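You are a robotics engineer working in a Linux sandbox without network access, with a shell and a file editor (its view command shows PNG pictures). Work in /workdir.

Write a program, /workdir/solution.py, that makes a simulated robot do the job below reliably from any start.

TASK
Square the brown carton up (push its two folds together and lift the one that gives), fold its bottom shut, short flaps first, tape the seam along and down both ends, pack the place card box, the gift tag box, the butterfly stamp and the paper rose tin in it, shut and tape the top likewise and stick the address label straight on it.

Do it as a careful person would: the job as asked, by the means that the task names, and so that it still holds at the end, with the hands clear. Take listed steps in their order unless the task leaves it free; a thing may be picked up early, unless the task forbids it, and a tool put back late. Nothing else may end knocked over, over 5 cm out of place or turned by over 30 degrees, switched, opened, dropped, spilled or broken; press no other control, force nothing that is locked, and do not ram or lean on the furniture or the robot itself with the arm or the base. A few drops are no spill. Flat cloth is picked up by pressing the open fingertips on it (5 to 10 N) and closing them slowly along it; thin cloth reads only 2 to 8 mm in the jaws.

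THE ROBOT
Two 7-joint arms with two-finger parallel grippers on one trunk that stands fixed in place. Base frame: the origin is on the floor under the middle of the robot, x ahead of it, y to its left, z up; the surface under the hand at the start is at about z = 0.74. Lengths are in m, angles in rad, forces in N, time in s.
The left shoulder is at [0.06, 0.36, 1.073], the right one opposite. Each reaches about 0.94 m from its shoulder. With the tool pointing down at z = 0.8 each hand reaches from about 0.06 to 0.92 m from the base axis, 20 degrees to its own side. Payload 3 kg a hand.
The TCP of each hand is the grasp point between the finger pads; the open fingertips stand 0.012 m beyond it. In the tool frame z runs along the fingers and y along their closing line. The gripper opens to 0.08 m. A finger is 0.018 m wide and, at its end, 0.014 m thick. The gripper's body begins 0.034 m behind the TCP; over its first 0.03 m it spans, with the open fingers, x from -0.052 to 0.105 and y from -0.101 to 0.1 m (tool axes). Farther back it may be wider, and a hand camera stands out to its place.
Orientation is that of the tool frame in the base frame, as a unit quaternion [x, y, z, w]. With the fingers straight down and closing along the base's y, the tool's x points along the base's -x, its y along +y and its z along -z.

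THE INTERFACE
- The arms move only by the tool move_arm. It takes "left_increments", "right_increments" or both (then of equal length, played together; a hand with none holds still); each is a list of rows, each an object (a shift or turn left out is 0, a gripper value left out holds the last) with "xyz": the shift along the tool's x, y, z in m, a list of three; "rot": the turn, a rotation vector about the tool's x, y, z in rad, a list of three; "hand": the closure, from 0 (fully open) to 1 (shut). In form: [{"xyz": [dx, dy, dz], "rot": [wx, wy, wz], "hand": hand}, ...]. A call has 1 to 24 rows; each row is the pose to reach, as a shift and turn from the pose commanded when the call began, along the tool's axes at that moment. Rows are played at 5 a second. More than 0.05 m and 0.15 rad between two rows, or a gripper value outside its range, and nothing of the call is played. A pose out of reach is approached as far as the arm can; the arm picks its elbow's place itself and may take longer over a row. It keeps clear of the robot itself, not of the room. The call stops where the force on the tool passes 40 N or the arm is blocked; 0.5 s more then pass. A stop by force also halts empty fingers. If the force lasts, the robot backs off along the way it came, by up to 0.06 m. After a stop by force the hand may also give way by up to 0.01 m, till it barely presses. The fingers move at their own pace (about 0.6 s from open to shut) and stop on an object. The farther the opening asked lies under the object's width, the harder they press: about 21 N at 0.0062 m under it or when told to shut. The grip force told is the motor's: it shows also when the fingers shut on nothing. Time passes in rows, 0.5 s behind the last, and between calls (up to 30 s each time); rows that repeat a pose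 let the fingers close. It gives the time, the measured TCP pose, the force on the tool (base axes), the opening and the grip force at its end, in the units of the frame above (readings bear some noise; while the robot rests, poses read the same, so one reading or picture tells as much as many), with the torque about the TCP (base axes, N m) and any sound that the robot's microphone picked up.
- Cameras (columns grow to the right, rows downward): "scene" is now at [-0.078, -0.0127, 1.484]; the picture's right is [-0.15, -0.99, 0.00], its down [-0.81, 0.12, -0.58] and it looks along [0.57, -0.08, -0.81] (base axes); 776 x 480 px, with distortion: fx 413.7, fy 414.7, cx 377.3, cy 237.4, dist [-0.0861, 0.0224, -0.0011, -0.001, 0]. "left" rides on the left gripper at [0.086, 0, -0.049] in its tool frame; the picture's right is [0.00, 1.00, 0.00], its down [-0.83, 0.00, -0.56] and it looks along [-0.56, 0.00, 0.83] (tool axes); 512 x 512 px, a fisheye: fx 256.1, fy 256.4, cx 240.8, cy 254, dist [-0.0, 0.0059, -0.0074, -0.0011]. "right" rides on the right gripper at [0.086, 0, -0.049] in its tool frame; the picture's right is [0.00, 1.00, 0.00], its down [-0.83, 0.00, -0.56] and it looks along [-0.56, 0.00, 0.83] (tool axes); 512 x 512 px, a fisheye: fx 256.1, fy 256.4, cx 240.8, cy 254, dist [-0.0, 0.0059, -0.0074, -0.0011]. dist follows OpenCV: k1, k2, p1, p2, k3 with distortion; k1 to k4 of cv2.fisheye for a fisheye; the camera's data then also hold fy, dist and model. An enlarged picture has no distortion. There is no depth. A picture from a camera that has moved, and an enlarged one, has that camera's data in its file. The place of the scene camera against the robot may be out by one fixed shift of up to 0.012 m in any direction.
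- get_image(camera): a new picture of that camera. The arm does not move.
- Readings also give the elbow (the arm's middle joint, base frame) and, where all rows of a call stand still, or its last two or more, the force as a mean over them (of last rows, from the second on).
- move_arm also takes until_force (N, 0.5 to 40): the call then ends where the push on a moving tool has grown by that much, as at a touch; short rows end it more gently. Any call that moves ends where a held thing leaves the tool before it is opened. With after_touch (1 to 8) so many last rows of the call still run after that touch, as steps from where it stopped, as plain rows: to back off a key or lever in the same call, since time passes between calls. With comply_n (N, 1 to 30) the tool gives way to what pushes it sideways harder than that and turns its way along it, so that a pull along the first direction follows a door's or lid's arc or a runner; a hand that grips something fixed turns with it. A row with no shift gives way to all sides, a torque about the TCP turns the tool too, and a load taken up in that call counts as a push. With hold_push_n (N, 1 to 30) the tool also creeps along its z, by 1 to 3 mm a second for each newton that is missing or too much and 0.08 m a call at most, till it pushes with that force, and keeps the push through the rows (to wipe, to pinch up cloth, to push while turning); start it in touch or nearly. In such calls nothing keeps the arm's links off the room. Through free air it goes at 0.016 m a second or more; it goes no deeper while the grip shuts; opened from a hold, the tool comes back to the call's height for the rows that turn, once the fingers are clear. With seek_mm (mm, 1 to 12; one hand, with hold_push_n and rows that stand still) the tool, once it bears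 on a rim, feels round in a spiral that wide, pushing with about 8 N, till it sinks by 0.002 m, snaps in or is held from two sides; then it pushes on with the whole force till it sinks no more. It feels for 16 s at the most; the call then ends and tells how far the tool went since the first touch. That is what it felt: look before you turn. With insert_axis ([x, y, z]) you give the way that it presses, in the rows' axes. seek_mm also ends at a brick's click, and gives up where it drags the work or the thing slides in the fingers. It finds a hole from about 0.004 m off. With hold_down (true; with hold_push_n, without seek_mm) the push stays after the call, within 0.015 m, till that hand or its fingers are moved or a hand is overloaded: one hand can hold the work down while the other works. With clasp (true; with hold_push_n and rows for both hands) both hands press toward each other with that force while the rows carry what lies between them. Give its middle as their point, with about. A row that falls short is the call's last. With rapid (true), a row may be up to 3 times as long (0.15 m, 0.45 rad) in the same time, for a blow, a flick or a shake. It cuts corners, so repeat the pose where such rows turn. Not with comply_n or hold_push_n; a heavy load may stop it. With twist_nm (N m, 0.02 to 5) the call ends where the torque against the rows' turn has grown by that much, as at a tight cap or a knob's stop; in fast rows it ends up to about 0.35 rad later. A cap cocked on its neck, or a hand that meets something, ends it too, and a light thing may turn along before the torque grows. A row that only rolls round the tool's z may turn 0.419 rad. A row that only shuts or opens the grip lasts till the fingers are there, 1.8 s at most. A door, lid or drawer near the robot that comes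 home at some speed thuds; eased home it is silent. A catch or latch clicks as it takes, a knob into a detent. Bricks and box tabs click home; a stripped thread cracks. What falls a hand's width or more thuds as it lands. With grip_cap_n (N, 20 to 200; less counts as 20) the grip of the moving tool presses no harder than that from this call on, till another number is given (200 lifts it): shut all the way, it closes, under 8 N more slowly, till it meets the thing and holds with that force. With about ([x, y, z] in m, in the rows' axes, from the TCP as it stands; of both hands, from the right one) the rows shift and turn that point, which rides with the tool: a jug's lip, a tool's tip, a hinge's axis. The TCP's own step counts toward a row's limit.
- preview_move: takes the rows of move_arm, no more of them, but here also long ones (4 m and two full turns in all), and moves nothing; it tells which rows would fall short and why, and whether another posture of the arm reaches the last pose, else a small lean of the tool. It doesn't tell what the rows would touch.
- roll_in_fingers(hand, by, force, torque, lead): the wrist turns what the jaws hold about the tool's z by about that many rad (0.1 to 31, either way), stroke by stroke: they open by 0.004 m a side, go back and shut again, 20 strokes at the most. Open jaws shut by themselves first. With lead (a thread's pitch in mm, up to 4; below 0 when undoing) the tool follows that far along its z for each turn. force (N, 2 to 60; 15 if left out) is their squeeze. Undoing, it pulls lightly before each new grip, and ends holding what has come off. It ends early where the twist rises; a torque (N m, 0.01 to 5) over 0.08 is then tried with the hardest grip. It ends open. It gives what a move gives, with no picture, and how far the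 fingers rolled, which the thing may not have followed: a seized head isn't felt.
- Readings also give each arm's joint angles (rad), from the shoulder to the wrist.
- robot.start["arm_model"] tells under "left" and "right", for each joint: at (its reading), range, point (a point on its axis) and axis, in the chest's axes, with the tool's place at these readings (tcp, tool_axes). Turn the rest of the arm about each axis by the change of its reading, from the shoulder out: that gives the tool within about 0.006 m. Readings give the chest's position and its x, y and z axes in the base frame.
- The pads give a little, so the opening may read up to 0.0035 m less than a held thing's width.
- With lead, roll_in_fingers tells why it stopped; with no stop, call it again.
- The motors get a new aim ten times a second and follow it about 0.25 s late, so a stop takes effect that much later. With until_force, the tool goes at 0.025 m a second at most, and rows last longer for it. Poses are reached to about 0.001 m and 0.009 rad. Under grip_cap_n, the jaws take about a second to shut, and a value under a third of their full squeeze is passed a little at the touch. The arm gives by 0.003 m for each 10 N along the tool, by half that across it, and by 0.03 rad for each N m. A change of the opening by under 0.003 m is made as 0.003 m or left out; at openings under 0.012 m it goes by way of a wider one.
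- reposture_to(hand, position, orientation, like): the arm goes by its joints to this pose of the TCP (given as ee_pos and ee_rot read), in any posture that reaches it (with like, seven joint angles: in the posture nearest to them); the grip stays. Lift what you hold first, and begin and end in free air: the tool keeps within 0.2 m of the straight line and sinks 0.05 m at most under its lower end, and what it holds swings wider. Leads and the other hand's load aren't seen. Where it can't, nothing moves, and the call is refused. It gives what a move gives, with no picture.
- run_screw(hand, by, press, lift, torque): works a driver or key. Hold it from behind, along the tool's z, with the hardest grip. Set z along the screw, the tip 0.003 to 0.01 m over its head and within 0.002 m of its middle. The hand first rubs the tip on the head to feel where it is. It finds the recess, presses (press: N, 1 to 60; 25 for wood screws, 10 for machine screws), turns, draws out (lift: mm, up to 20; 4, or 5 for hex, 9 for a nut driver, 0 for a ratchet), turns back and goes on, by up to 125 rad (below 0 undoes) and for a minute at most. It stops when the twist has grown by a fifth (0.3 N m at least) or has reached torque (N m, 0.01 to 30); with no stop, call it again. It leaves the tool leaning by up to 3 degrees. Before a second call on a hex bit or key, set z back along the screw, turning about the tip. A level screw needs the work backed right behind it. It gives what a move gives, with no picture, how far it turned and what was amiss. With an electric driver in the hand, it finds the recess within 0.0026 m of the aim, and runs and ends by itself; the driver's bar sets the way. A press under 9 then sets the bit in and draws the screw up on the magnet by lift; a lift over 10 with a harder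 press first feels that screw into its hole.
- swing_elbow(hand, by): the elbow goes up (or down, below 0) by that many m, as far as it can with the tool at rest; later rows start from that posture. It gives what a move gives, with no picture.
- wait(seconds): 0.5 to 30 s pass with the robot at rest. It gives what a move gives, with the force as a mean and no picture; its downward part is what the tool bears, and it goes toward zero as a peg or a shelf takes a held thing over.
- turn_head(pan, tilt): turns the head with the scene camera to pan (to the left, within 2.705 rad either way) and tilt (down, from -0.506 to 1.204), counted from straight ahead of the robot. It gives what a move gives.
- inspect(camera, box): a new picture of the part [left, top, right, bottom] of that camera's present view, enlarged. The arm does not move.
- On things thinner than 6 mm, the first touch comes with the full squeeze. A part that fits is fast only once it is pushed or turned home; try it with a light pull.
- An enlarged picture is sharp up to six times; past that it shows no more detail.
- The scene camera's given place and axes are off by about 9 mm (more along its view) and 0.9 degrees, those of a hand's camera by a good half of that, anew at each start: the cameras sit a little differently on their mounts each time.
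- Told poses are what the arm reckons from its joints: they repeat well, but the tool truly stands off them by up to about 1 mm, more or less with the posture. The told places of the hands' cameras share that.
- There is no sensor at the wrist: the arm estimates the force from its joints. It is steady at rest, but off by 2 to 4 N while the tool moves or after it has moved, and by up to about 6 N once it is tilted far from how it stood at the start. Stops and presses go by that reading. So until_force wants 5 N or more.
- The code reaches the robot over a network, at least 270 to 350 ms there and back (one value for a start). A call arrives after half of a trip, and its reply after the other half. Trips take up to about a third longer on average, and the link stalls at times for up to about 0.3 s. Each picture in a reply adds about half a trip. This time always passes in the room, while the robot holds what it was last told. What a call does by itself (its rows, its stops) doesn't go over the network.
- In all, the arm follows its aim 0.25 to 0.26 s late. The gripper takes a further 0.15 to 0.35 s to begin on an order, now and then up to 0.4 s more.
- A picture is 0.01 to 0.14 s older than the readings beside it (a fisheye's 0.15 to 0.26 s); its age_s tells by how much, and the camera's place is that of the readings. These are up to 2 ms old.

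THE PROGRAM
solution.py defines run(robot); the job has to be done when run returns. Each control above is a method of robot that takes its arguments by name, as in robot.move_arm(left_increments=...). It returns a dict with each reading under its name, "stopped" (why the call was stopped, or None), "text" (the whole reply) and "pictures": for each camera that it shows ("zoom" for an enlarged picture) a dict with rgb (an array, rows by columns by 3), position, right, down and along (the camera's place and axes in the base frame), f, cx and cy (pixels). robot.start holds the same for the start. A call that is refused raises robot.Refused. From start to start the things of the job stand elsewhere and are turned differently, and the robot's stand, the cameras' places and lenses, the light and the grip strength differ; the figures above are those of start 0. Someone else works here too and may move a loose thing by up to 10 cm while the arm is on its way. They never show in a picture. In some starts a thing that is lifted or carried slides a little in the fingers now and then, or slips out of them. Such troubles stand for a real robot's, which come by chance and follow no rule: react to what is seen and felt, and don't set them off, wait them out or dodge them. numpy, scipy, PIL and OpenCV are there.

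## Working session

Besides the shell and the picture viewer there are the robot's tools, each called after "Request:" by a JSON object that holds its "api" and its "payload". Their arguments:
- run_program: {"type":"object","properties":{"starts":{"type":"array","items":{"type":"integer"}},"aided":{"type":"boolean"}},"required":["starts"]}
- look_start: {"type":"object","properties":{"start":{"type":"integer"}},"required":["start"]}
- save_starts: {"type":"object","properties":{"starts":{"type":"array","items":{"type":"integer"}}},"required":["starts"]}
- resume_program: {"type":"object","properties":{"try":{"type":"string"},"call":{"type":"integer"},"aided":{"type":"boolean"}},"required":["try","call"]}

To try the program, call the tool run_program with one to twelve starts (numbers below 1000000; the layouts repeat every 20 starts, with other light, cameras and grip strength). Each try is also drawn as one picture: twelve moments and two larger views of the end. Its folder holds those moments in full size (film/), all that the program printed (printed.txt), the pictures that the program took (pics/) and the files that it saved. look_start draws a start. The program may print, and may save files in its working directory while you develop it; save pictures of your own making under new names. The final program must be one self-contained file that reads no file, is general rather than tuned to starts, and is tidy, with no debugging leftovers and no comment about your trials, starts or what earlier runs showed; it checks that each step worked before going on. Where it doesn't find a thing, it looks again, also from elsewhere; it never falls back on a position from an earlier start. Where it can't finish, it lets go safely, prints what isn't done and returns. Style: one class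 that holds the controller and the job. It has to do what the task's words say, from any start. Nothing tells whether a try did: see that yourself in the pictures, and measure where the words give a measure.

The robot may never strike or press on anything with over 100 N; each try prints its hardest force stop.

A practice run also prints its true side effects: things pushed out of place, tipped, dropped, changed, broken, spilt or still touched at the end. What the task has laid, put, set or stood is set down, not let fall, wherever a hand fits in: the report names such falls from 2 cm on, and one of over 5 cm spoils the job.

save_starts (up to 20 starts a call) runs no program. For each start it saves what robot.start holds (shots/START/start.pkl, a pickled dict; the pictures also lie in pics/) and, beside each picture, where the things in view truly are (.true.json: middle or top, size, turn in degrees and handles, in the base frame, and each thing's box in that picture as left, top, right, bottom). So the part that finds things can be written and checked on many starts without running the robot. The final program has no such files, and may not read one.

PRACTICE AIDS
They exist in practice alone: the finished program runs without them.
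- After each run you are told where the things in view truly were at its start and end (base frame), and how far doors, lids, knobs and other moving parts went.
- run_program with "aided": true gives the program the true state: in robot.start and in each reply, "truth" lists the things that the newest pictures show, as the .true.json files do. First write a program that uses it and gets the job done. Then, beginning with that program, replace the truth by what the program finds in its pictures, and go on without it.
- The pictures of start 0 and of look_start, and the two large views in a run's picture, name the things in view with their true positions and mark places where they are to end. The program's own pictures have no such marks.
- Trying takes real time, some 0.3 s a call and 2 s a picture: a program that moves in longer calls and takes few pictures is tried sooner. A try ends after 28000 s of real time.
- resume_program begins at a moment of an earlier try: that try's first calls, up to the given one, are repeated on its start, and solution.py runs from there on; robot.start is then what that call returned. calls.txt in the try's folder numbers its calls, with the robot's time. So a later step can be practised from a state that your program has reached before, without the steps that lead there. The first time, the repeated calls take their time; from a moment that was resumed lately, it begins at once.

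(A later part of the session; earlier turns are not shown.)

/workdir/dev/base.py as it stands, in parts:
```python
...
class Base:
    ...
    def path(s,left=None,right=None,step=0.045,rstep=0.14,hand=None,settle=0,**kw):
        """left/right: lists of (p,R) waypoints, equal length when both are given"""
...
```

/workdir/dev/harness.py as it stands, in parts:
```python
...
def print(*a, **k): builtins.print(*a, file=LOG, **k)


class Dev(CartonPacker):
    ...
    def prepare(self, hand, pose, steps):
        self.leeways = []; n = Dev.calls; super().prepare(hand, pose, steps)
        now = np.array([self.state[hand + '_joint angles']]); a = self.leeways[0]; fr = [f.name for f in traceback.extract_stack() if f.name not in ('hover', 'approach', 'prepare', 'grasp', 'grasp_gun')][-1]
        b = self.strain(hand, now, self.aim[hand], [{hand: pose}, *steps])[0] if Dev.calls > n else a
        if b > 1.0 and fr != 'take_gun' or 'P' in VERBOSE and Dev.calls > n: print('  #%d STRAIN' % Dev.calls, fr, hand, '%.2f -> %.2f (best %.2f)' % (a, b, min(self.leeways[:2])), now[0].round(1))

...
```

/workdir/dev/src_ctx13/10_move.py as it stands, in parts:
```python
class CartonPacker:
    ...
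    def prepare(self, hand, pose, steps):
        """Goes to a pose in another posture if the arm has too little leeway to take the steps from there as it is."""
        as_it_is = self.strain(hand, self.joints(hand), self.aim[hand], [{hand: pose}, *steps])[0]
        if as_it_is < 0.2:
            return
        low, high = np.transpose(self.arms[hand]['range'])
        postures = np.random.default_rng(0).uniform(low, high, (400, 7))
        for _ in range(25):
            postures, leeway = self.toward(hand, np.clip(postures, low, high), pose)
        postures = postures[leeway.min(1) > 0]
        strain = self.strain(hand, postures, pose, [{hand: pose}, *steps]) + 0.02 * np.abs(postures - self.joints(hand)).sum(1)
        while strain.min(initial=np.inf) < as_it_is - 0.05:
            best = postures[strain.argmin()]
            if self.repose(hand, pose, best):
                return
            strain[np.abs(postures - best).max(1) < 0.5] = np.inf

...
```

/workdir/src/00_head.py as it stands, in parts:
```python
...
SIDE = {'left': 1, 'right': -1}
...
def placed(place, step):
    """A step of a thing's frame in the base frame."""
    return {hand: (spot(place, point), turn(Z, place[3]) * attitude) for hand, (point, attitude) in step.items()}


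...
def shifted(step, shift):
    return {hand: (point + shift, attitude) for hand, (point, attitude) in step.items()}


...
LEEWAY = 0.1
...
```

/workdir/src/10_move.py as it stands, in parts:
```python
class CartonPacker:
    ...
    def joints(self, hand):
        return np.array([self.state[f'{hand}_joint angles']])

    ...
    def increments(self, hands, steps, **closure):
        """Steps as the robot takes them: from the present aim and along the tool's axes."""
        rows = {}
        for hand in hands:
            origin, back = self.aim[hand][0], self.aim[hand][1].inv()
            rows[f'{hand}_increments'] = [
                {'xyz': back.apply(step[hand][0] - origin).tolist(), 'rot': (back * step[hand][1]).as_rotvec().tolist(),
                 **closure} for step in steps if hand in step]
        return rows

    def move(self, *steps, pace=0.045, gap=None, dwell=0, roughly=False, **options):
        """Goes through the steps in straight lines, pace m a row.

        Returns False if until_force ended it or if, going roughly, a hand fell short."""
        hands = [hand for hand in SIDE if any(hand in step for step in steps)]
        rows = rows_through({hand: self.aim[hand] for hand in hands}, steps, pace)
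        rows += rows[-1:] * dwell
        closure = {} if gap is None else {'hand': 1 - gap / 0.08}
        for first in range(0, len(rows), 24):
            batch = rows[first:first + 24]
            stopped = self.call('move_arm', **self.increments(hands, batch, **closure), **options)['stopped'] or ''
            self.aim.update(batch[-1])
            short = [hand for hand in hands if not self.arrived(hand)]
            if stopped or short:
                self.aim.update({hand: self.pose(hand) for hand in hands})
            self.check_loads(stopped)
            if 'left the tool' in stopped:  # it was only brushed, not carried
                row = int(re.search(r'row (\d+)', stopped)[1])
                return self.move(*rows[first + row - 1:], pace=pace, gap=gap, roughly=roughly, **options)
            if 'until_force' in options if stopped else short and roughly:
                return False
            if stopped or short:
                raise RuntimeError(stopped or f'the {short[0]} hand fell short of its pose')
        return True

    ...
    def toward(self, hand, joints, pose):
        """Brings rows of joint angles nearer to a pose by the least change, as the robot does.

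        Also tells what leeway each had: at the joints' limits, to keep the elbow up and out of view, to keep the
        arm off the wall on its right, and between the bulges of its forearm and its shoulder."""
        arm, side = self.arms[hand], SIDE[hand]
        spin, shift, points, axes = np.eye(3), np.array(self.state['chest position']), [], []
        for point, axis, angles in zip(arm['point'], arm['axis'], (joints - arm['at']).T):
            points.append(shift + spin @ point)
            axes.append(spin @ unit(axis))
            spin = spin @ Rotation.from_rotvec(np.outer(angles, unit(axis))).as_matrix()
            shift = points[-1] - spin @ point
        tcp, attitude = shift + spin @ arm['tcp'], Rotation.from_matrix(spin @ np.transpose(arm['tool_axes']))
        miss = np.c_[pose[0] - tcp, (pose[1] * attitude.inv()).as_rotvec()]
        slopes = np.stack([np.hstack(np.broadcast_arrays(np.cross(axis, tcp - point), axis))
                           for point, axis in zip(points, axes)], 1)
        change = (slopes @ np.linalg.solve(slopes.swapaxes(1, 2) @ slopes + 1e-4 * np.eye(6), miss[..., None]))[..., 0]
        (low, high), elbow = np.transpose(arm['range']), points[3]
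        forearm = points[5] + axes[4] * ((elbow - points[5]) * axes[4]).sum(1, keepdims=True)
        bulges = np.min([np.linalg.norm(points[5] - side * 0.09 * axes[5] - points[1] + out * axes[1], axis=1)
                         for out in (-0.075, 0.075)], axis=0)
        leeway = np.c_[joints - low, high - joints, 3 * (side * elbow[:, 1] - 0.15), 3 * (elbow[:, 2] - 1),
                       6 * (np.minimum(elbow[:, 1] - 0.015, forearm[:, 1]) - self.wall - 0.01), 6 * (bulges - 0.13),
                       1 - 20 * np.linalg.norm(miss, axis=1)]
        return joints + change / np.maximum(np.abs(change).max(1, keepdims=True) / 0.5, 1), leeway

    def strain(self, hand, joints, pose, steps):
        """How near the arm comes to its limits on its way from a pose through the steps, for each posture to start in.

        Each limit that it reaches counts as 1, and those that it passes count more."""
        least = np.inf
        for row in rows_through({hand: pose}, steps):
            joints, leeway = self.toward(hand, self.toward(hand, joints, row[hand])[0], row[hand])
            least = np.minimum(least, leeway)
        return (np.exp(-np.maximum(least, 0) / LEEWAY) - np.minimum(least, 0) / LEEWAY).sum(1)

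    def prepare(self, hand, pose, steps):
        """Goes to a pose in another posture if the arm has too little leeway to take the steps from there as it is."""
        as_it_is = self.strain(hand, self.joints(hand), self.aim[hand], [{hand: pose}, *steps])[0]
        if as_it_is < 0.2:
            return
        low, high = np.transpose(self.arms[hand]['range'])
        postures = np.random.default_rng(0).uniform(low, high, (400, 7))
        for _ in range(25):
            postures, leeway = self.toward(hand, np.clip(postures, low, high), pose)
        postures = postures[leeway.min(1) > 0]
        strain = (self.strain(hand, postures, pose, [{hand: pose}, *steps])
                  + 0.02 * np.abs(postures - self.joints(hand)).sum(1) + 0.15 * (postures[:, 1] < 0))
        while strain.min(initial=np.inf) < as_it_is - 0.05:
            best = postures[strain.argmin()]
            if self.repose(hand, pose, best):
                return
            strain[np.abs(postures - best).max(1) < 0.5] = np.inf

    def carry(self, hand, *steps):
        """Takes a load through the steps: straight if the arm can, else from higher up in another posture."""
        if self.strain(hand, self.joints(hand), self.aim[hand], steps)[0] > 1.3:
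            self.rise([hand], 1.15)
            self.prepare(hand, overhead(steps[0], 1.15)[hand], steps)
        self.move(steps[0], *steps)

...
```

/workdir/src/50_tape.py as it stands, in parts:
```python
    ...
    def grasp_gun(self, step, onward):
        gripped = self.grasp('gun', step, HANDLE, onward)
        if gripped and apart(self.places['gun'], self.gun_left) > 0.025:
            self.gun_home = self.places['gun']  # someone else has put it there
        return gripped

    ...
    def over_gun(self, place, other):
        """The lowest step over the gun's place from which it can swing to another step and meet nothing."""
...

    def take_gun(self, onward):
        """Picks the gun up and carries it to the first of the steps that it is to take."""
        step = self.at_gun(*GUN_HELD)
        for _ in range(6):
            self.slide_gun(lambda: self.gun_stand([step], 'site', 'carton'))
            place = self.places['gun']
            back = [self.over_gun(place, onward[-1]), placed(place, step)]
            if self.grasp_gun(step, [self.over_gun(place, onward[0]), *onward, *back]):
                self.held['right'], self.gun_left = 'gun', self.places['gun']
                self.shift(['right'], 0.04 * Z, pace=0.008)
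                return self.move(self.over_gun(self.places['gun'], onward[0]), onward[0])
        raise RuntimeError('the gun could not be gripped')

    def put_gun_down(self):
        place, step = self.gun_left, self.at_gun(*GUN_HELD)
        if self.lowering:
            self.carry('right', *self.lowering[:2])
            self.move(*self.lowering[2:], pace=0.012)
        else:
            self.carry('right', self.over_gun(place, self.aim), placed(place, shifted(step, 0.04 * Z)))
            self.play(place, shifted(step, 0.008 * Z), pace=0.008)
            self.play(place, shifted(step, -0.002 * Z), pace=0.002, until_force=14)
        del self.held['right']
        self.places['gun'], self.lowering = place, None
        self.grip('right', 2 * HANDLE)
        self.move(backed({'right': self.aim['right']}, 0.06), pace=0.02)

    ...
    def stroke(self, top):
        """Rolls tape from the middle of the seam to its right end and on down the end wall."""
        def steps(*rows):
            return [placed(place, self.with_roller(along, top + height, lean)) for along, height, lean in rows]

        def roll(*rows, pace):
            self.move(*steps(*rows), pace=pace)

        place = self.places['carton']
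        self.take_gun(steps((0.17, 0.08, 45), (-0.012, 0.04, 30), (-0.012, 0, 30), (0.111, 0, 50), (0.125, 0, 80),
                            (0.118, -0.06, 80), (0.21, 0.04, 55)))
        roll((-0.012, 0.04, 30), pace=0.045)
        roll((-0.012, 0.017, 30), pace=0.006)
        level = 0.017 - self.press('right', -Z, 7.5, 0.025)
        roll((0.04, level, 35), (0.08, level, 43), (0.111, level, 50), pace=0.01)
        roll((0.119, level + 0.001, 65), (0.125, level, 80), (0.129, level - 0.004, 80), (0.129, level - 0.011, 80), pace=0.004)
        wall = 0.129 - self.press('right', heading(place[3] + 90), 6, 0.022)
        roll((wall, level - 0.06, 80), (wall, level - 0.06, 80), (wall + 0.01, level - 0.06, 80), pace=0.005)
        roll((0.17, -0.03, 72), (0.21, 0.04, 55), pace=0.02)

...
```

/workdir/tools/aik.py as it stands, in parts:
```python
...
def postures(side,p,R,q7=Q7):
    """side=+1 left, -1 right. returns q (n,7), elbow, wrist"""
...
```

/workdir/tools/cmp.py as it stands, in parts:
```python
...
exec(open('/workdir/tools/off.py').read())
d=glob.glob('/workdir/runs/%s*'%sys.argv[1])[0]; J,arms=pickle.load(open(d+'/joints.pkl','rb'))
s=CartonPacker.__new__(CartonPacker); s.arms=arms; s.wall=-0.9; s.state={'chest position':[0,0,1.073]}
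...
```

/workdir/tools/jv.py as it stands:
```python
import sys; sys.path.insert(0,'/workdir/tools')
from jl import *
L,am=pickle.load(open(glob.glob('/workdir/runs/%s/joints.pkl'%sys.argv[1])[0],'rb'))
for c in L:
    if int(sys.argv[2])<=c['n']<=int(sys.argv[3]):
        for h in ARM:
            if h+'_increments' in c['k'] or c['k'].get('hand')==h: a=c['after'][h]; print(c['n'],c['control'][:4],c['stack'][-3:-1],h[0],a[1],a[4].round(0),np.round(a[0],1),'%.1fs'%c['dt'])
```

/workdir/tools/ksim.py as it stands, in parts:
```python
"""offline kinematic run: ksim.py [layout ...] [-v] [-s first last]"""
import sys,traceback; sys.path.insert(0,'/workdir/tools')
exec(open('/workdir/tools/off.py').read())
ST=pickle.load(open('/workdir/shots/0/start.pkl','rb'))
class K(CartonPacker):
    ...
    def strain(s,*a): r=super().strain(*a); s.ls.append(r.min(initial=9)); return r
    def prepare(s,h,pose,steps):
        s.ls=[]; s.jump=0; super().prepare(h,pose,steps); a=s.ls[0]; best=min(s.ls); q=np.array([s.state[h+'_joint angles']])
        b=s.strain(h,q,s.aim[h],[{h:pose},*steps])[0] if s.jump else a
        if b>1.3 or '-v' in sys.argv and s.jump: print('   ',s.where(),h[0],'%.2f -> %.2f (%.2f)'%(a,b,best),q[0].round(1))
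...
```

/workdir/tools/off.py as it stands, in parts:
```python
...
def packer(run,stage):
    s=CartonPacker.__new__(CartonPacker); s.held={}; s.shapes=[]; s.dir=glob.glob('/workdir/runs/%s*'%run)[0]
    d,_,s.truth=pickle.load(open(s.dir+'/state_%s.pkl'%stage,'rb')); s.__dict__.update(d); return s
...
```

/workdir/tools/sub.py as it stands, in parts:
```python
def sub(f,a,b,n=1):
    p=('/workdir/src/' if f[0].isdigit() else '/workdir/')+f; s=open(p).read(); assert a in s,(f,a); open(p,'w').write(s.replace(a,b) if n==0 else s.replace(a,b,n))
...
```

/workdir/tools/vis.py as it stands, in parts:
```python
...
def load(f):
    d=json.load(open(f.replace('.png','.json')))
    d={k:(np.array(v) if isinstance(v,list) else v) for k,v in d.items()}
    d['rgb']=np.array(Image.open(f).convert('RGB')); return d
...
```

```bash
cd /workdir; cat > /tmp/a.py <<'EOF'
import sys; sys.path.insert(0,'/workdir/tools')
exec(open('/workdir/tools/off.py').read())
for run in ('091_start101','091_start102','091_start104','091_start107','091_start109','091_start103'):
    d=glob.glob('/workdir/runs/%s*'%run)[0]; J,arms=pickle.load(open(d+'/joints.pkl','rb'))
    s=packer(run,5); s.arms=arms; s.state={'chest position':[0,0,1.073]}
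    ends=[j for i,j in enumerate(J[:-1]) if j['stack'][-2]=='roll' and 'put_gun_down' in J[i+1]['stack']]
    for j in ends[1:3]:
        i=J.index(j) if 0 else [k for k,x in enumerate(J) if x is j][0]
        q,p,r=j['after']['right'][:3]; pose=(p,Rotation.from_quat(r))
        g=[x for x in J[i:] if x['stack'][-3:-1]==['put_gun_down','grip']][0]['after']['right']; goal={'right':(g[1],Rotation.from_quat(g[2]))}
        steps=[shifted(goal,0.14*Z),shifted(goal,0.04*Z),goal]
        low,high=np.transpose(arms['right']['range']); P=np.random.default_rng(0).uniform(low,high,(600,7))
        for _ in range(25): P,l=s.toward('right',np.clip(P,low,high),pose)
        P=P[(l.min(1)>0)&(P[:,1]>0)&(np.abs(P[:,4])<1.5)]; P=P[np.argsort(P[:,0])]; st=s.strain('right',P,pose,steps)
        Q=np.array([q]); 
        if Q[0,1]<0: Q=Q*[1,-1,1,1,1,1,1]+[-np.pi,0,np.pi,0,0,0,0]
        print(run[-3:],j['n'],Q[0].round(1),'%.1f'%s.strain('right',Q,pose,steps)[0],'|',' '.join('%.1f/%.1f:%.1f'%(P[k,0],P[k,4],st[k]) for k in np.linspace(0,len(P)-1,9).astype(int)))
EOF
python3 /tmp/a.py
```

```text
101 208 [-1.3  1.1  1.6  2.   0.1  1.7 -2.8] 13.4 | -1.3/0.1:14.2 -1.3/-0.1:5.7 -1.3/-0.2:1.1 -1.3/0.3:67.2 -1.3/-0.3:2.3 -1.2/0.4:64.6 -0.8/0.6:20.6 -0.3/0.7:6.2 0.3/0.8:12.5
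101 395 [-1.4  1.2  1.5  2.3  0.   1.4 -2.9] 14.2 | -1.4/-0.2:4.6 -1.4/-0.2:4.8 -1.4/-0.3:1.2 -1.4/-0.4:1.9 -1.4/0.0:15.4 -1.3/0.3:66.9 -1.1/0.6:10.6 -0.6/0.7:47.3 -0.0/0.8:6.5
102 219 [-1.4  1.2  1.6  2.2  0.   1.6 -2.8] 33.1 | -1.4/0.2:12.2 -1.4/0.0:29.5 -1.4/-0.1:0.1 -1.4/-0.2:0.2 -1.4/-0.3:0.8 -1.2/0.6:16.1 -0.5/0.7:31.3 0.1/0.7:27.2 0.6/0.8:25.4
102 405 [-1.3  1.1  1.5  2.1 -0.   1.6 -2.9] 12.5 | -1.3/-0.3:0.1 -1.3/-0.3:0.2 -1.3/-0.2:0.1 -1.3/-0.4:0.8 -1.3/-0.0:14.2 -1.2/0.2:18.7 -1.1/0.4:18.5 -0.7/0.6:17.4 -0.2/0.7:29.0
104 205 [-1.4  1.2  1.6  2.1  0.   1.7 -2.8] 24.3 | -1.4/0.2:14.5 -1.4/-0.0:0.7 -1.4/-0.1:0.1 -1.4/-0.2:0.1 -1.4/-0.3:0.5 -1.2/0.6:16.4 -0.6/0.6:26.1 -0.1/0.7:28.5 1.1/1.0:11.2
104 417 [-1.4  1.2  1.5  2.3 -0.   1.4 -2.9] 22.6 | -1.4/-0.2:0.1 -1.4/-0.3:0.1 -1.4/-0.1:9.7 -1.4/-0.4:0.5 -1.4/-0.4:0.8 -1.4/0.2:19.0 -1.3/0.4:4.0 -0.9/0.6:7.4 -0.4/0.7:25.9
107 215 [-1.6  1.2  1.7  2.3  0.   1.6 -2.8] 9.0 | -1.6/0.5:72.2 -1.6/0.1:12.2 -1.5/-0.1:0.4 -1.5/-0.2:0.4 -1.5/-0.3:1.2 -1.0/0.7:13.8 -0.4/0.7:7.1 0.1/0.7:20.9 1.2/0.7:15.9
107 391 [-1.3  1.1  1.5  2.1 -0.   1.5 -2.9] 10.5 | -1.3/-0.3:0.3 -1.3/-0.2:0.2 -1.3/-0.2:8.9 -1.3/-0.4:1.0 -1.3/0.1:12.0 -1.2/0.3:78.0 -1.0/0.5:20.1 -0.7/0.6:16.0 -0.0/0.7:22.4
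109 215 [-1.6  1.2  1.7  2.3  0.   1.6 -2.8] 54.1 | -2.7/0.7:6.9 -1.9/0.6:9.8 -1.7/0.3:30.3 -1.6/-0.0:21.6 -1.6/-0.1:0.3 -1.5/-0.2:0.4 -1.5/-0.3:0.7 -1.5/-0.3:1.1 2.5/0.7:43.4
109 399 [-1.4  1.1  1.5  2.2 -0.   1.5 -2.9] 44.4 | -1.4/-0.3:0.2 -1.4/-0.2:0.2 -1.4/-0.2:0.5 -1.4/-0.4:0.8 -1.4/-0.0:44.9 -1.3/0.3:12.8 -1.1/0.5:15.1 -0.8/0.6:51.1 -0.3/0.7:33.2
103 215 [-1.3  1.1  1.6  2.   0.   1.7 -2.8] 1.2 | -1.3/0.0:0.4 -1.3/0.2:4.5 -1.3/-0.2:0.1 -1.3/-0.3:0.4 -1.3/-0.3:0.8 -1.2/0.4:4.0 -0.6/0.6:2.1 -0.0/0.7:17.9 1.0/1.1:13.1
103 429 [-1.3  1.1  1.4  2.  -0.   1.6 -3. ] 1.2 | -1.3/-0.3:0.1 -1.3/-0.3:0.1 -1.3/-0.4:0.4 -1.3/-0.4:1.0 -1.3/0.1:5.6 -1.1/0.3:1.9 -0.7/0.5:2.2 0.9/1.2:19.6 1.0/1.1:11.4
```

```bash
cd /workdir; cat > /tmp/e.py <<'EOF'
exec(open('/workdir/tools/sub.py').read())
sub('10_move.py','''        Each limit that it reaches counts as 1, and those that it passes count more."""
        least = np.inf
''','''        Each limit that it reaches counts as 1, and those that it passes count more. As the arm may swing its elbow
        a little otherwise, the postures on either side count too."""
        least, joints = np.inf, np.vstack([joints + swing * np.eye(7)[2] for swing in (-0.2, 0, 0.2)])
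''')
sub('10_move.py','''        return (np.exp(-np.maximum(least, 0) / LEEWAY) - np.minimum(least, 0) / LEEWAY).sum(1)
''','''        strain = (np.exp(-np.maximum(least, 0) / LEEWAY) - np.minimum(least, 0) / LEEWAY).sum(1)
        return np.average(np.minimum(strain, 12).reshape(3, -1), axis=0, weights=(1, 4, 1))
''')
sub('10_move.py','''    def prepare(self, hand, pose, steps):
        """Goes to a pose in another posture if the arm has too little leeway to take the steps from there as it is."""
''','''    def prepare(self, hand, pose, steps, most=np.inf):
        """Goes to a pose in another posture if the arm has too little leeway to take the steps from there as it is.

        No joint turns by more than most for that."""
''')
sub('10_move.py','''        postures = postures[leeway.min(1) > 0]
''','''        postures = postures[(leeway.min(1) > 0) & (np.abs(postures - self.joints(hand)).max(1) < most)]
        if not len(postures):
            return
''')
sub('10_move.py','''        while strain.min(initial=np.inf) < as_it_is - 0.05:''','''        while strain.min() < as_it_is - 0.05:''')
sub('10_move.py','''        """Takes a load through the steps: straight if the arm can, else from higher up in another posture."""
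        if self.strain(hand, self.joints(hand), self.aim[hand], steps)[0] > 1.3:
''','''        """Takes a load through the steps: with the elbow swung if need be, or else from higher up in another posture."""
        self.prepare(hand, self.aim[hand], steps, most=0.8)
        if self.strain(hand, self.joints(hand), self.aim[hand], steps)[0] > 2.5:
''')
sub('50_tape.py','''            back = [self.over_gun(place, onward[-1]), placed(place, step)]
            if self.grasp_gun(step, [self.over_gun(place, onward[0]), *onward, *back]):
''','''            if self.grasp_gun(step, [self.over_gun(place, onward[0]), *onward]):
''')
sub('50_tape.py','''            place = self.places['gun']
            if self.grasp_gun(step, [self.over_gun(place, onward[0]), *onward]):
''','''            if self.grasp_gun(step, [self.over_gun(self.places['gun'], onward[0]), *onward]):
''')
EOF
python3 /tmp/e.py
sed -i 's/def prepare(self, hand, pose, steps):/def prepare(self, hand, pose, steps, **k):/; s/super().prepare(hand, pose, steps)/super().prepare(hand, pose, steps, **k)/; s/ and fr != .take_gun. or/ or/' dev/harness.py
sed -i 's/def prepare(s,h,pose,steps):/def prepare(s,h,pose,steps,**k):/; s/super().prepare(h,pose,steps)/super().prepare(h,pose,steps,**k)/' tools/ksim.py
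sed -n 150,244p src/40_carton.py; (time python3 tools/ksim.py 0 1 2 3 4 5 6 7 8 9 > /tmp/k1.txt 2>&1 &  python3 tools/ksim.py 10 11 12 13 14 15 16 17 18 19 > /tmp/k2.txt 2>&1; wait) 2>&1 | grep real; cat /tmp/k1.txt /tmp/k2.txt | cut -c1-130
```

```text
            raise RuntimeError('the carton is not between the hands')
        self.move(rolling(place)[0], pace=0.008)
        self.move(*rolling(place)[1:])
        self.play(goal, self.clasp(hold, 90, -0.0035), pace=0.004)
        for step, pace in zip(leaving, (0.005, 0.03, 0.045)):
            self.move(step, pace=pace)
        self.leave(goal, shapes)

    def stand_up(self):
        gun = self.places['gun']
        self.places['gun'] = self.gun_stand([self.at_gun(*GUN_HELD)])
        self.places['site'] = self.station(BOTTOM_UP, self.clasp(STAND_UP, 90, 0.015), self.clasp(LAY_DOWN, 0, 0.015))
        self.places['gun'] = gun
        self.roll_over(STAND_UP, self.places['site'], standing(BOTTOM_UP, 0, True))

    def lay_down(self):
        places = self.grid(self.places['carton'], np.arange(-8, 13) * 0.01, np.arange(-8, 9) * 0.01, np.arange(-2, 7) * 5)
        steps = [self.clasp(LAY_DOWN, 90, 0.015), self.clasp(SET_UPRIGHT, 0, 0.015)]
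        room = np.min([self.room(self.swept(steps), places, self.around_carton()),
                       self.room(self.beads(block(-0.127, 0.053, -END, END, 0)), places, self.around_carton()),
                       self.room(self.beads(block(-0.06, 0.053, -END, END, 0)), places, ['table edge'])], axis=0)
        strain = (0.06 * np.linalg.norm((places - (0.55, 0.05, TABLE, -5)) * (1, 0.5, 0, 0.003), axis=1)
                  + self.cramp(steps, places, 0.3) / 4)
        self.roll_over(LAY_DOWN, self.roomiest(places, room, strain), lying(LID, 87.5, 90))

    def set_upright(self):
        self.places['site'] = self.station(UPRIGHT, self.clasp(SET_UPRIGHT, 90, 0.015))
        self.roll_over(SET_UPRIGHT, self.places['site'], standing(UPRIGHT, 0, True))

    def turn_on(self, mid, diagonal, yaw, onward):
        """Turns the shut carton to a yaw at its site, between fingers that stand round two opposite corners.

        Its ends are alike, so from then on it counts as being at the onward yaw."""
        def turning(start):
            return [placed(start + (goal - start) * k / 20, self.at_corners(diagonal, height, 0.0005)) for k in range(21)]

        site, height = self.places['site'], mid + LID - 0.025
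        goal = site + (0, 0, 0, yaw)
        place = self.approach('carton', self.at_corners(diagonal, height, 0.014), 0.06, 0.05, turning(self.places['carton']))
        self.play(place, self.at_corners(diagonal, height, 0.014), pace=0.02)
        self.move(turning(place)[0], pace=0.004)
        for first in (0, 5, 10, 15):
            self.places['carton'] = place + (goal - place) * (first + 2.5) / 20
            self.move(*turning(place)[first + 1:first + 6])
        self.play(goal, self.at_corners(diagonal, height, 0.014), pace=0.004)
        self.play(goal, self.at_corners(diagonal, height + 0.06, 0.014), pace=0.02)
        self.leave(site + (0, 0, 0, onward), self.shapes, 0)

    # ------------------------------------------------------------------ the flaps

    def fold_short_flaps(self, hinge, most):
        """Bends the short flaps right down to the end walls, from where they spring back to about level."""
        steps = [self.at_short_flaps(hinge, angle, np.interp(angle, (0, 90), (0.055, 0.038)), np.clip(165 - angle, -3, 30))
                 for angle in (-14, 0, 30, 60, 90, 110, 125, 140, 150, 160, 168, most, most, 160, 140, 120, 100, 80)]
        steps.append(shifted(steps[1], 0.1 * Z))
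        place = self.approach('carton', steps[0], 0.09, 0.08, course(self.places['carton'], steps))
        self.play(place, steps[0], pace=0.03)
        for part in (steps[1:8], steps[8:13], steps[13:-1]):
            self.play(place, *part, pace=0.007)
        self.play(place, steps[-1])

    def fold_long_flaps(self, hinge, spread):
        """Folds the long flaps down from how far they lean out. Returns False if they catch on the short ones."""
        start = self.beside_long_flaps(hinge, spread)
        steps = [self.at_long_flaps(hinge, angle, np.interp(angle, (0, 90), (0.052, 0.037)), min(15 + 0.3 * angle, 30))
                 for angle in (0, 15, 30, 45, 60, 75, 90, 100)]
        away = shifted(self.at_long_flaps(hinge, -10, 0.06, 15), 0.05 * Z)
        place = self.approach('carton', start, 0.06, 0.032, course(self.places['carton'], [*steps, away]))
        free = self.play(place, start, *steps[:4], pace=0.006, until_force=18)
        if free:
            self.play(place, *steps[4:], pace=0.006)
            self.play(place, self.at_long_flaps(hinge, 30, 0.06, 24), pace=0.01)
        self.play(place, away)
        return free

    def fold_flaps(self, mid, spread):
        for most in (175, 180, 184):
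            self.fold_short_flaps(mid + HINGE, most)
            self.shapes = standing(mid, -spread)
            if self.fold_long_flaps(mid + HINGE, spread):
                return self.leave(self.places['carton'], standing(mid, 42))
        raise RuntimeError('the long flaps catch on the short ones')

    def spread_flaps(self):
        """Bends the long top flaps outward, so that a hand fits in between."""
        hinge = UPRIGHT + HINGE
        start = self.at_long_flaps(hinge, 14, 0.06, 30, -1)
        bending = [self.at_long_flaps(hinge, angle, 0.06, 30 + angle / 4, -1) for angle in range(0, -91, -15)]
        easing = [self.at_long_flaps(hinge, angle, 0.06, 10, -1) for angle in (-65, -40, -15)]
        place = self.approach('carton', start, 0.08, 0.032, course(self.places['carton'], bending + easing))
        self.play(place, start, pace=0.02)
        self.play(place, *bending, pace=0.007)
        self.play(place, *easing, pace=0.01)
        self.leave(place, standing(UPRIGHT, -SPREAD, True))

real	5m6.882s
layout 0
    open_folds r 9.00 -> 1.56 (1.56) [-1.5  1.4  2.   2.6 -1.   1.6 -3.6]
   ! open_folds r 0.02 k6 [-1.5  1.4  2.   2.6 -1.   1.6 -3.6]
   ! square_up r -0.00 k6 [-1.6  1.6  1.4  2.7 -1.6  1.2 -3.7]
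    peel_label r 4.16 -> 1.46 (1.46) [-1.3 -0.7  1.1  2.6  1.2  0.5 -2.4]
layout 1
   ! slide_flat r 0.02 k6 [-0.9  1.2  1.8  2.  -1.1  1.6 -3.6]
    take_gun r 9.00 -> 1.60 (1.60) [-1.7  0.9  2.   2.6 -1.5  0.9 -1.9]
    take_gun r 9.00 -> 1.60 (1.60) [-1.7  0.9  2.   2.6 -1.5  0.9 -1.9]
    take_gun r 9.00 -> 2.25 (2.25) [-1.7  0.9  2.   2.6 -1.5  0.9 -1.9]
   ! stroke r 0.02 k8 [-1.2  1.7  1.2  2.2 -0.4  1.3 -3.2]
    take_gun r 9.00 -> 2.25 (2.25) [-1.7  0.9  2.   2.6 -1.5  0.9 -1.9]
layout 2
   ! open_folds r 0.02 k6 [-1.1  1.3  1.9  2.1 -1.1  1.5 -3.6]
   ! square_up r 0.02 k6 [-1.1  1.6  1.4  2.2 -1.5  1.1 -3.6]
layout 3
layout 4
layout 5
    take_gun r 9.00 -> 1.37 (1.37) [-1.6  0.8  2.   2.6 -1.4  0.7 -2. ]
    take_gun r 9.00 -> 1.37 (1.37) [-1.6  0.8  2.   2.6 -1.4  0.7 -2. ]
layout 6
layout 7
    take_gun r 3.77 -> 1.86 (1.86) [-1.9  0.8  2.   2.6 -1.4  0.8 -1.9]
    take_gun r 3.77 -> 1.86 (1.86) [-1.9  0.8  2.   2.6 -1.4  0.8 -1.9]
layout 8
layout 9
   ! open_folds r 0.00 k6 [-1.2  1.3  1.9  2.3 -1.1  1.5 -3.6]
   ! square_up r 0.01 k6 [-1.2  1.5  1.4  2.4 -1.5  1.1 -3.6]
layout 10
    spread_flaps r 4.50 -> 1.66 (1.66) [ 0.7 -0.2  0.3  2.4 -0.6  0.9  1.7]
    fold_long_flaps r 3.81 -> 2.21 (2.21) [ 0.5 -0.2  0.6  2.3  0.1  1.   1.3]
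    turn_on l 3.93 -> 1.47 (1.45) [ 2.   0.5 -2.   2.3  0.5  1.1 -2.9]
   ! turn_on l 0.01 k10 [ 2.3  0.6 -1.7  3.   1.3  0.6 -1.5]
layout 11
layout 12
    take_gun r 9.00 -> 1.83 (1.83) [-1.5  0.8  2.1  2.6 -1.4  0.9 -1.7]
   ! stroke r 0.01 k8 [-1.   1.7  1.4  2.1 -0.3  1.2 -3.1]
    take_gun r 9.00 -> 1.83 (1.83) [-1.5  0.8  2.1  2.6 -1.4  0.9 -1.7]
    take_gun r 9.00 -> 3.36 (3.36) [-1.5  0.8  2.1  2.6 -1.4  0.9 -1.7]
    take_gun r 9.00 -> 3.36 (3.36) [-1.5  0.8  2.1  2.6 -1.4  0.9 -1.7]
layout 13
layout 14
    slide_flat r 1.75 -> 1.33 (1.33) [ 0.3 -0.   0.1  2.2  0.   1.   1.6]
   ! slide_flat r 0.01 k13 [ 0.5  0.5 -0.   2.3  0.   0.3  2.1]
layout 15
layout 16
    take_gun r 9.00 -> 1.65 (1.65) [-1.6  0.8  2.1  2.6 -1.4  1.  -1.7]
   ! stroke r 0.01 k8 [-1.2  1.7  1.3  2.2 -0.3  1.2 -3.1]
    take_gun r 3.23 -> 1.65 (1.65) [-1.6  0.8  2.1  2.6 -1.4  1.  -1.7]
    take_gun r 5.35 -> 3.81 (3.81) [-1.6  0.8  2.1  2.6 -1.4  1.  -1.7]
    take_gun r 5.35 -> 3.81 (3.81) [-1.6  0.8  2.1  2.6 -1.4  1.  -1.7]
layout 17
   ! slide_flat l 0.01 k13 [ 0.4  0.5  0.   2.4 -0.   0.2  2.1]
    open_folds r 9.00 -> 1.55 (1.55) [ 0.8 -0.3 -0.5  2.4 -0.   0.9  1.8]
   ! square_up r -0.03 k13 [ 1.1  0.4 -0.4  2.2  0.2  0.6  2.1]
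layout 18
    open_folds r 9.00 -> 2.59 (2.59) [ 0.5 -0.5 -0.4  2.6 -0.   1.   1.7]
   ! square_up r -0.14 k13 [ 0.8  0.2 -0.2  2.5 -0.   0.5  2.2]
layout 19
    take_gun r 9.00 -> 1.81 (1.79) [-2.2  0.5  2.5  2.7 -1.1  0.7 -1.7]
    take_gun r 3.31 -> 1.81 (1.79) [-2.2  0.5  2.5  2.7 -1.1  0.7 -1.7]
    peel_label r 3.55 -> 1.78 (1.78) [-1.2 -0.7  1.1  2.6  1.3  0.6 -2.6]
```

```bash
cd /workdir; cat > tools/lim.py <<'EOF'
"""lim.py runs: calls in which min-norm passes a limit"""
import sys; sys.path.insert(0,'/workdir/tools')
exec(open('/workdir/tools/off.py').read())
for d in sorted(sum((glob.glob('/workdir/runs/%s*'%a) for a in sys.argv[1:]),[])):
    if not glob.glob(d+'/joints.pkl'): continue
    J,arms=pickle.load(open(d+'/joints.pkl','rb'))
    s=CartonPacker.__new__(CartonPacker); s.arms=arms; s.wall=-0.9; s.state={'chest position':[0,0,1.073]}
    for j in J:
      for h in SIDE:
        if h+'_increments' in j['k'] and j['control']=='move_arm' and not j['stopped'] and 'rest' not in j['stack']:
            q,p,r=j['before'][h]; R=Rotation.from_quat(r); q=np.array([q]); least=9
            for row in j['k'][h+'_increments']:
                for _ in range(2): q,l=s.toward(h,q,(p+R.apply(row['xyz']),R*Rotation.from_rotvec(row['rot'])))
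                least=np.minimum(least,l[0,:14])
            miss=np.linalg.norm(p+R.apply(row['xyz'])-j['after'][h][1])
            if least.min()<-0.04: print(d[-12:].replace('start',''),j['n'],j['stack'][-3][:9],h[0],'real',' '.join('%.1f'%x for x in j['after'][h][0]),'| sim',' '.join('%.1f'%x for x in q[0]),'| %.2f k%d'%(least.min(),least.argmin()),'miss %.0f'%(miss*1e3))
EOF
python3 tools/lim.py 091 083 082 | head -60
```

```text
/082_70 122 stroke r real -1.8 -0.2 2.4 2.7 -1.8 0.3 -0.5 | sim -2.4 -0.1 3.0 2.7 -1.8 0.4 -0.5 | -0.18 k9 miss 1
/082_70 210 stroke r real -1.8 -0.2 2.4 2.7 -1.8 0.3 -0.5 | sim -2.4 -0.1 3.1 2.7 -1.8 0.5 -0.5 | -0.20 k9 miss 1
/082_70 391 stroke r real -1.8 -0.2 2.4 2.7 -1.8 0.3 -0.5 | sim -2.5 -0.1 3.1 2.7 -1.8 0.5 -0.5 | -0.25 k9 miss 0
/082_70 501 stroke r real -1.8 -0.2 2.4 2.7 -1.8 0.3 -0.5 | sim -2.5 -0.1 3.1 2.7 -1.8 0.5 -0.5 | -0.25 k9 miss 2
/082_74 131 stroke r real 1.8 -0.8 -1.9 2.7 -2.4 0.6 -1.4 | sim 0.3 0.4 -0.0 2.9 -0.0 -0.8 -3.1 | -0.19 k5 miss 2
/082_74 210 stroke r real 1.7 -0.9 -1.9 2.7 -2.4 0.7 -1.5 | sim 0.1 0.4 0.2 2.9 0.1 -0.8 -3.2 | -0.20 k5 miss 2
/082_74 473 stroke r real 0.5 0.2 -0.3 3.0 -0.0 -0.6 -3.0 | sim 0.1 0.4 0.2 2.9 0.1 -0.8 -3.2 | -0.20 k5 miss 48
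/082_74 475 let_go r real 0.5 -0.0 -0.4 3.0 -0.1 -0.5 -3.1 | sim 0.4 -0.2 -0.4 3.1 -0.1 -0.3 -3.3 | -0.05 k10 miss 42
/082_74 476 let_go r real 1.3 -0.2 -1.1 3.0 0.5 -0.4 -3.6 | sim 0.3 -0.4 -0.4 3.1 -0.0 -0.1 -3.4 | -0.08 k10 miss 65
/082_74 477 let_go r real 1.3 -0.2 -1.0 3.0 0.5 -0.4 -3.7 | sim 0.2 -0.5 -0.0 3.0 1.0 -0.0 -4.1 | -0.50 k6 miss 82
/082_78 54 square_up r real -1.3 -0.4 2.0 2.5 0.6 0.6 1.8 | sim 1.3 0.2 -0.6 2.5 0.1 0.5 2.1 | -0.06 k13 miss 2
/083_90 466 stroke r real 2.9 -1.4 -1.5 1.7 -0.4 1.1 -1.9 | sim 2.9 -1.0 -1.8 1.7 0.1 1.1 -2.2 | -0.05 k7 miss 4
/083_90 500 stroke r real 1.3 0.6 -0.7 1.6 1.3 1.7 -2.8 | sim 2.9 -1.0 -1.8 1.7 0.1 1.1 -2.2 | -0.05 k7 miss 1
/083_90 509 stroke r real -1.0 1.0 1.3 2.5 0.5 0.9 -3.6 | sim 1.1 0.4 -0.7 2.4 1.4 1.8 -4.2 | -0.53 k6 miss 1
/083_90 510 stroke r real -1.0 1.2 1.2 2.5 0.2 0.8 -3.6 | sim -1.0 1.1 1.2 2.5 0.5 0.9 -3.7 | -0.08 k6 miss 1
091_104 424 put_gun_d r real 0.1 0.5 0.0 2.6 0.1 -0.6 -3.2 | sim 0.0 0.6 0.1 2.6 0.1 -0.6 -3.2 | -0.06 k5 miss 27
091_105 119 stroke r real 2.9 -1.2 -1.6 1.4 -0.2 1.5 -2.1 | sim 3.0 -1.2 -1.6 1.2 -0.2 1.5 -2.1 | -0.09 k7 miss 26
091_105 151 stroke r real 2.9 -1.2 -1.6 1.4 -0.2 1.5 -2.1 | sim 3.0 -1.2 -1.6 1.2 -0.2 1.5 -2.1 | -0.09 k7 miss 26
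091_105 183 stroke r real 2.9 -1.2 -1.6 1.4 -0.2 1.5 -2.1 | sim 3.0 -1.2 -1.6 1.2 -0.2 1.5 -2.1 | -0.09 k7 miss 26
091_107 135 put_gun_d r real 2.0 -0.6 -2.0 2.6 -2.3 0.6 -1.1 | sim 0.7 0.3 -0.5 2.5 -2.8 0.2 0.0 | -0.06 k4 miss 4
```

```bash
cd /workdir; cat > /tmp/e.py <<'EOF'
exec(open('/workdir/tools/sub.py').read())
sub('10_move.py','''        strain = (self.strain(hand, postures, pose, [{hand: pose}, *steps])
                  + 0.02 * np.abs(postures - self.joints(hand)).sum(1) + 0.15 * (postures[:, 1] < 0))
''','''        strain = self.strain(hand, postures, pose, [{hand: pose}, *steps]) + 0.02 * np.abs(postures - self.joints(hand)).sum(1)
''')
sub('10_move.py','''        low, high = np.transpose(self.arms[hand]['range'])
        postures = np''','''        low, high = np.clip(np.transpose(self.arms[hand]['range']), self.joints(hand) - most, self.joints(hand) + most)
        postures = np''')
sub('10_move.py','''        postures = postures[(leeway.min(1) > 0) & (np.abs(postures - self.joints(hand)).max(1) < most)]
''','''        postures = postures[(leeway.min(1) > 0) & (leeway[:, -1] > 0.9)]
''')
sub('50_tape.py','''    def take_gun(self, onward):
        """Picks the gun up and carries it to the first of the steps that it is to take."""''','''    def take_gun(self, goal):
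        """Picks the gun up and carries it to a step."""''')
sub('50_tape.py','''[self.over_gun(self.places['gun'], onward[0]), *onward]):''','''[self.over_gun(self.places['gun'], goal), goal]):''')
sub('50_tape.py','''self.move(self.over_gun(self.places['gun'], onward[0]), onward[0])''','''self.move(self.over_gun(self.places['gun'], goal), goal)''')
sub('50_tape.py','''        self.take_gun(steps((0.17, 0.08, 45), (-0.012, 0.04, 30), (-0.012, 0, 30), (0.111, 0, 50), (0.125, 0, 80),
                            (0.118, -0.06, 80), (0.21, 0.04, 55)))
''','''        self.take_gun(*steps((0.17, 0.08, 45)))
        self.prepare('right', self.aim['right'], steps((-0.012, 0.04, 30), (-0.012, 0, 30), (0.111, 0, 50), (0.125, 0, 80),
                                                       (0.118, -0.06, 80), (0.21, 0.04, 55)), most=0.8)
''')
EOF
python3 /tmp/e.py;  (time python3 tools/ksim.py 0 1 2 5 7 9 10 > /tmp/k1.txt 2>&1 &  python3 tools/ksim.py 12 14 16 17 18 19 > /tmp/k2.txt 2>&1; wait) 2>&1 | grep real; cat /tmp/k1.txt /tmp/k2.txt | cut -c1-130 | uniq
```

```text
real	3m45.793s
layout 0
    open_folds r 9.00 -> 1.56 (1.56) [-1.5  1.4  2.   2.6 -1.   1.6 -3.6]
   ! open_folds r 0.02 k6 [-1.5  1.4  2.   2.6 -1.   1.6 -3.6]
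   ! square_up r -0.00 k6 [-1.6  1.6  1.4  2.7 -1.6  1.2 -3.7]
    peel_label r 4.16 -> 1.46 (1.46) [-1.3 -0.7  1.1  2.6  1.2  0.5 -2.4]
layout 1
   ! slide_flat r 0.02 k6 [-0.9  1.2  1.8  2.  -1.1  1.6 -3.6]
layout 2
   ! open_folds r 0.02 k6 [-1.1  1.3  1.9  2.1 -1.1  1.5 -3.6]
   ! square_up r 0.02 k6 [-1.1  1.6  1.4  2.2 -1.5  1.1 -3.6]
layout 5
layout 7
layout 9
   ! open_folds r 0.00 k6 [-1.2  1.3  1.9  2.3 -1.1  1.5 -3.6]
   ! square_up r 0.01 k6 [-1.2  1.5  1.4  2.4 -1.5  1.1 -3.6]
layout 10
    stroke r 3.56 -> 2.35 (2.35) [ 2.1 -1.1 -1.4  2.2  0.1  1.2 -2.4]
   ! stroke r -0.12 k7 [ 3.  -1.  -1.8  1.4  0.1  1.3 -2.2]
    stroke r 3.56 -> 2.35 (2.35) [ 2.1 -1.1 -1.4  2.2  0.1  1.2 -2.4]
    spread_flaps r 4.50 -> 1.66 (1.66) [ 0.7 -0.2  0.3  2.4 -0.6  0.9  1.7]
    fold_long_flaps r 3.81 -> 2.21 (2.21) [ 0.5 -0.2  0.6  2.3  0.1  1.   1.3]
    stroke r 3.71 -> 2.28 (2.28) [ 2.1 -1.1 -1.4  2.4  0.1  1.1 -2.5]
    turn_on l 3.93 -> 1.45 (1.45) [-0.8 -0.3  0.8  2.4  0.3  1.  -2.7]
   ! turn_on l -0.03 k10 [-0.5 -0.2  0.9  3.1  0.7  0.3 -1.2]
    stroke r 3.71 -> 2.28 (2.28) [ 2.1 -1.1 -1.4  2.4  0.1  1.1 -2.5]
layout 12
layout 14
    slide_flat r 1.75 -> 1.33 (1.33) [ 0.3 -0.   0.1  2.2  0.   1.   1.6]
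   ! slide_flat r 0.01 k13 [ 0.5  0.5 -0.   2.3  0.   0.3  2.1]
layout 16
layout 17
   ! slide_flat l 0.01 k13 [ 0.4  0.5  0.   2.4 -0.   0.2  2.1]
    open_folds r 9.00 -> 1.55 (1.55) [ 0.8 -0.3 -0.5  2.4 -0.   0.9  1.8]
   ! square_up r -0.03 k13 [ 1.1  0.4 -0.4  2.2  0.2  0.6  2.1]
layout 18
    open_folds r 9.00 -> 2.59 (2.59) [ 0.5 -0.5 -0.4  2.6 -0.   1.   1.7]
   ! square_up r -0.14 k13 [ 0.8  0.2 -0.2  2.5 -0.   0.5  2.2]
layout 19
    peel_label r 3.55 -> 1.78 (1.78) [-1.2 -0.7  1.1  2.6  1.3  0.6 -2.6]
```

```bash
cd /workdir; python3 tools/jv.py 091_start104 257 268 | cut -c1-150;  python3 tools/jv.py 091_start103 59 70 | cut -c1-150; grep -n "#6[0-9] \|#7[0-3] " runs/091_start103/log.txt | cut -c1-200; ls runs/091_start103/pics | grep png | sed -n 15,32p | tr '\n' ' '
```

```text
258 repo ['hover', 'prepare'] r [0.464 0.115 1.05 ] [ 0.  1. -0.] [ 0.7  0.2  0.3  2.  -0.7  0.9  1.6] 5.8s
259 move ['approach', 'hover'] l [0.576 0.083 0.991] [-0.  0.  0.] [-0.3  0.9  1.1  1.5 -0.5  1.7  0.6] 3.2s
259 move ['approach', 'hover'] r [0.462 0.116 0.99 ] [ 2.  2. -1.] [ 0.7  0.3  0.2  2.  -0.8  0.8  1.7] 3.2s
261 move ['spread_flaps', 'play'] l [0.576 0.084 0.911] [-2. -2. -1.] [-0.3  1.   1.1  1.5 -0.6  1.6  0.6] 2.5s
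261 move ['spread_flaps', 'play'] r [0.462 0.116 0.91 ] [-1.  3.  1.] [ 0.8  0.4  0.2  2.  -0.9  0.7  1.9] 2.5s
262 move ['spread_flaps', 'play'] l [0.6   0.078 0.916] [-5.  0.  2.] [-0.3  1.   1.1  1.5 -0.6  1.6  0.6] 2.1s
262 move ['spread_flaps', 'play'] r [0.44  0.121 0.917] [4. 2. 4.] [ 0.7  0.4  0.2  2.  -0.8  0.7  1.8] 2.1s
264 move ['let_go', 'shift'] l [0.6   0.078 0.935] [-4. -1. -1.] [-0.3  0.9  1.1  1.5 -0.6  1.6  0.6] 2.4s
265 move ['let_go', 'shift'] r [0.439 0.121 0.936] [ 1.  1. -0.] [ 0.7  0.3  0.3  2.  -0.8  0.8  1.8] 1.9s
266 move ['let_go', 'rest'] l [0.601 0.178 1.079] [-1. -2. -1.] [-0.5  0.7  1.2  1.5 -0.5  1.8  0.4] 2.5s
266 move ['let_go', 'rest'] r [0.438 0.021 1.079] [-1.  2.  1.] [ 0.6 -0.1  0.2  2.3 -0.5  0.9  1.5] 2.5s
267 repo ['recover', 'let_go'] l [0.6  0.4  1.08] [ 0. -4.  0.] [-1.6  0.6  1.7  2.  -0.6  1.2  0.4] 2.7s
268 repo ['recover', 'let_go'] r [ 0.6  -0.4   1.08] [0. 3. 0.] [-1.6  0.6  1.7  2.  -0.6  1.2  0.4] 4.7s
59 move ['approach', 'hover'] l [0.618 0.223 1.041] [ 1.  0. -0.] [-1.2  0.9  1.5  2.  -0.4  1.1  0.2] 3.4s
59 move ['approach', 'hover'] r [ 0.523 -0.124  1.042] [-1. -0.  1.] [-1.4  0.6  1.8  2.5 -0.3  0.5  0.9] 3.4s
61 move ['fold_short_flaps', 'play'] l [0.618 0.223 0.951] [ 0. -1.  0.] [-1.1  0.9  1.4  2.  -0.5  1.   0.2] 2.1s
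61 move ['fold_short_flaps', 'play'] r [ 0.523 -0.123  0.952] [-2.  0.  2.] [-1.2  0.6  1.5  2.5 -0.4  0.3  0.8] 2.1s
62 move ['fold_short_flaps', 'play'] l [0.605 0.171 0.884] [-0. -2.  4.] [-0.9  0.9  1.2  2.1 -0.6  0.8  0.3] 5.0s
62 move ['fold_short_flaps', 'play'] r [ 0.537 -0.07   0.884] [-1.  3.  4.] [-0.6  0.6  1.   2.4 -0.4  0.2  0.9] 5.0s
63 move ['fold_short_flaps', 'play'] l [0.608 0.187 0.892] [-2. -4.  2.] [-0.7  0.6  1.1  2.1 -0.8  0.9  0.6] 2.2s
63 move ['fold_short_flaps', 'play'] r [ 0.532 -0.087  0.893] [0. 5. 2.] [-0.3  0.4  0.8  2.2 -0.5  0.8  1.1] 2.2s
64 move ['fold_short_flaps', 'play'] l [0.602 0.164 0.912] [-0. -0. -1.] [-1.   0.9  1.3  2.1 -0.5  0.8  0.3] 3.1s
64 move ['fold_short_flaps', 'play'] r [ 0.538 -0.064  0.914] [-1.  0. -0.] [-0.7  0.6  1.1  2.4 -0.4  0.2  0.9] 3.1s
65 move ['fold_short_flaps', 'play'] l [0.615 0.21  1.055] [-1. -1. -1.] [-1.2  0.9  1.6  2.  -0.4  1.1  0.3] 1.8s
65 move ['fold_short_flaps', 'play'] r [ 0.526 -0.111  1.056] [-2.  1. -0.] [-1.4  0.6  1.8  2.4 -0.3  0.6  0.9] 1.8s
66 repo ['hover', 'prepare'] r [0.469 0.077 1.05 ] [-0. -1. -1.] [ 0.2  0.2  0.7  2.  -0.4  1.   1.4] 3.9s
67 move ['approach', 'hover'] l [0.673 0.023 1.027] [-1.  0. -1.] [-0.   1.   1.   1.  -0.6  1.7  0.5] 2.5s
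67 move ['approach', 'hover'] r [0.47  0.077 1.029] [-1. -0. -1.] [ 0.2  0.2  0.7  2.  -0.4  0.9  1.4] 2.5s
69 move ['approach', 'rest'] l [0.672 0.123 1.079] [-1. -1. -1.] [-0.3  0.8  1.1  1.2 -0.6  1.7  0.4] 3.1s
69 move ['approach', 'rest'] r [ 0.47  -0.024  1.08 ] [-0.  0. -0.] [ 0.2 -0.2  0.6  2.2 -0.2  0.9  1.1] 3.1s
70 repo ['fold_long_flaps', 'approach'] l [0.6   0.401 1.08 ] [-0. -0. -1.] [-1.6  0.6  1.7  2.  -0.6  1.2  0.4] 3.1s
4:  #68 MOVED carton [-10.4  37.3 -14.2] err carton -2.9 -0.7 0.8 ['<lambda>', 'fold_flaps', 'fold_long_flaps', 'approach']
5:  #73 MOVED carton [-10.7  37.6 -14.6] err carton -3.2 -0.4 0.4 ['fold_flaps', 'fold_long_flaps', 'approach', 'find']
055_zoom.png 061_zoom.png 078_zoom.png 080_zoom.png 090_zoom.png 096_zoom.png 100_zoom.png 111_zoom.png 113_right.png 118_zoom.png 122_zoom.png 124_right.png 127_right.png 137_right.png 140_right.png 178_right.png 183_zoom.png 186_zoom.png 
```

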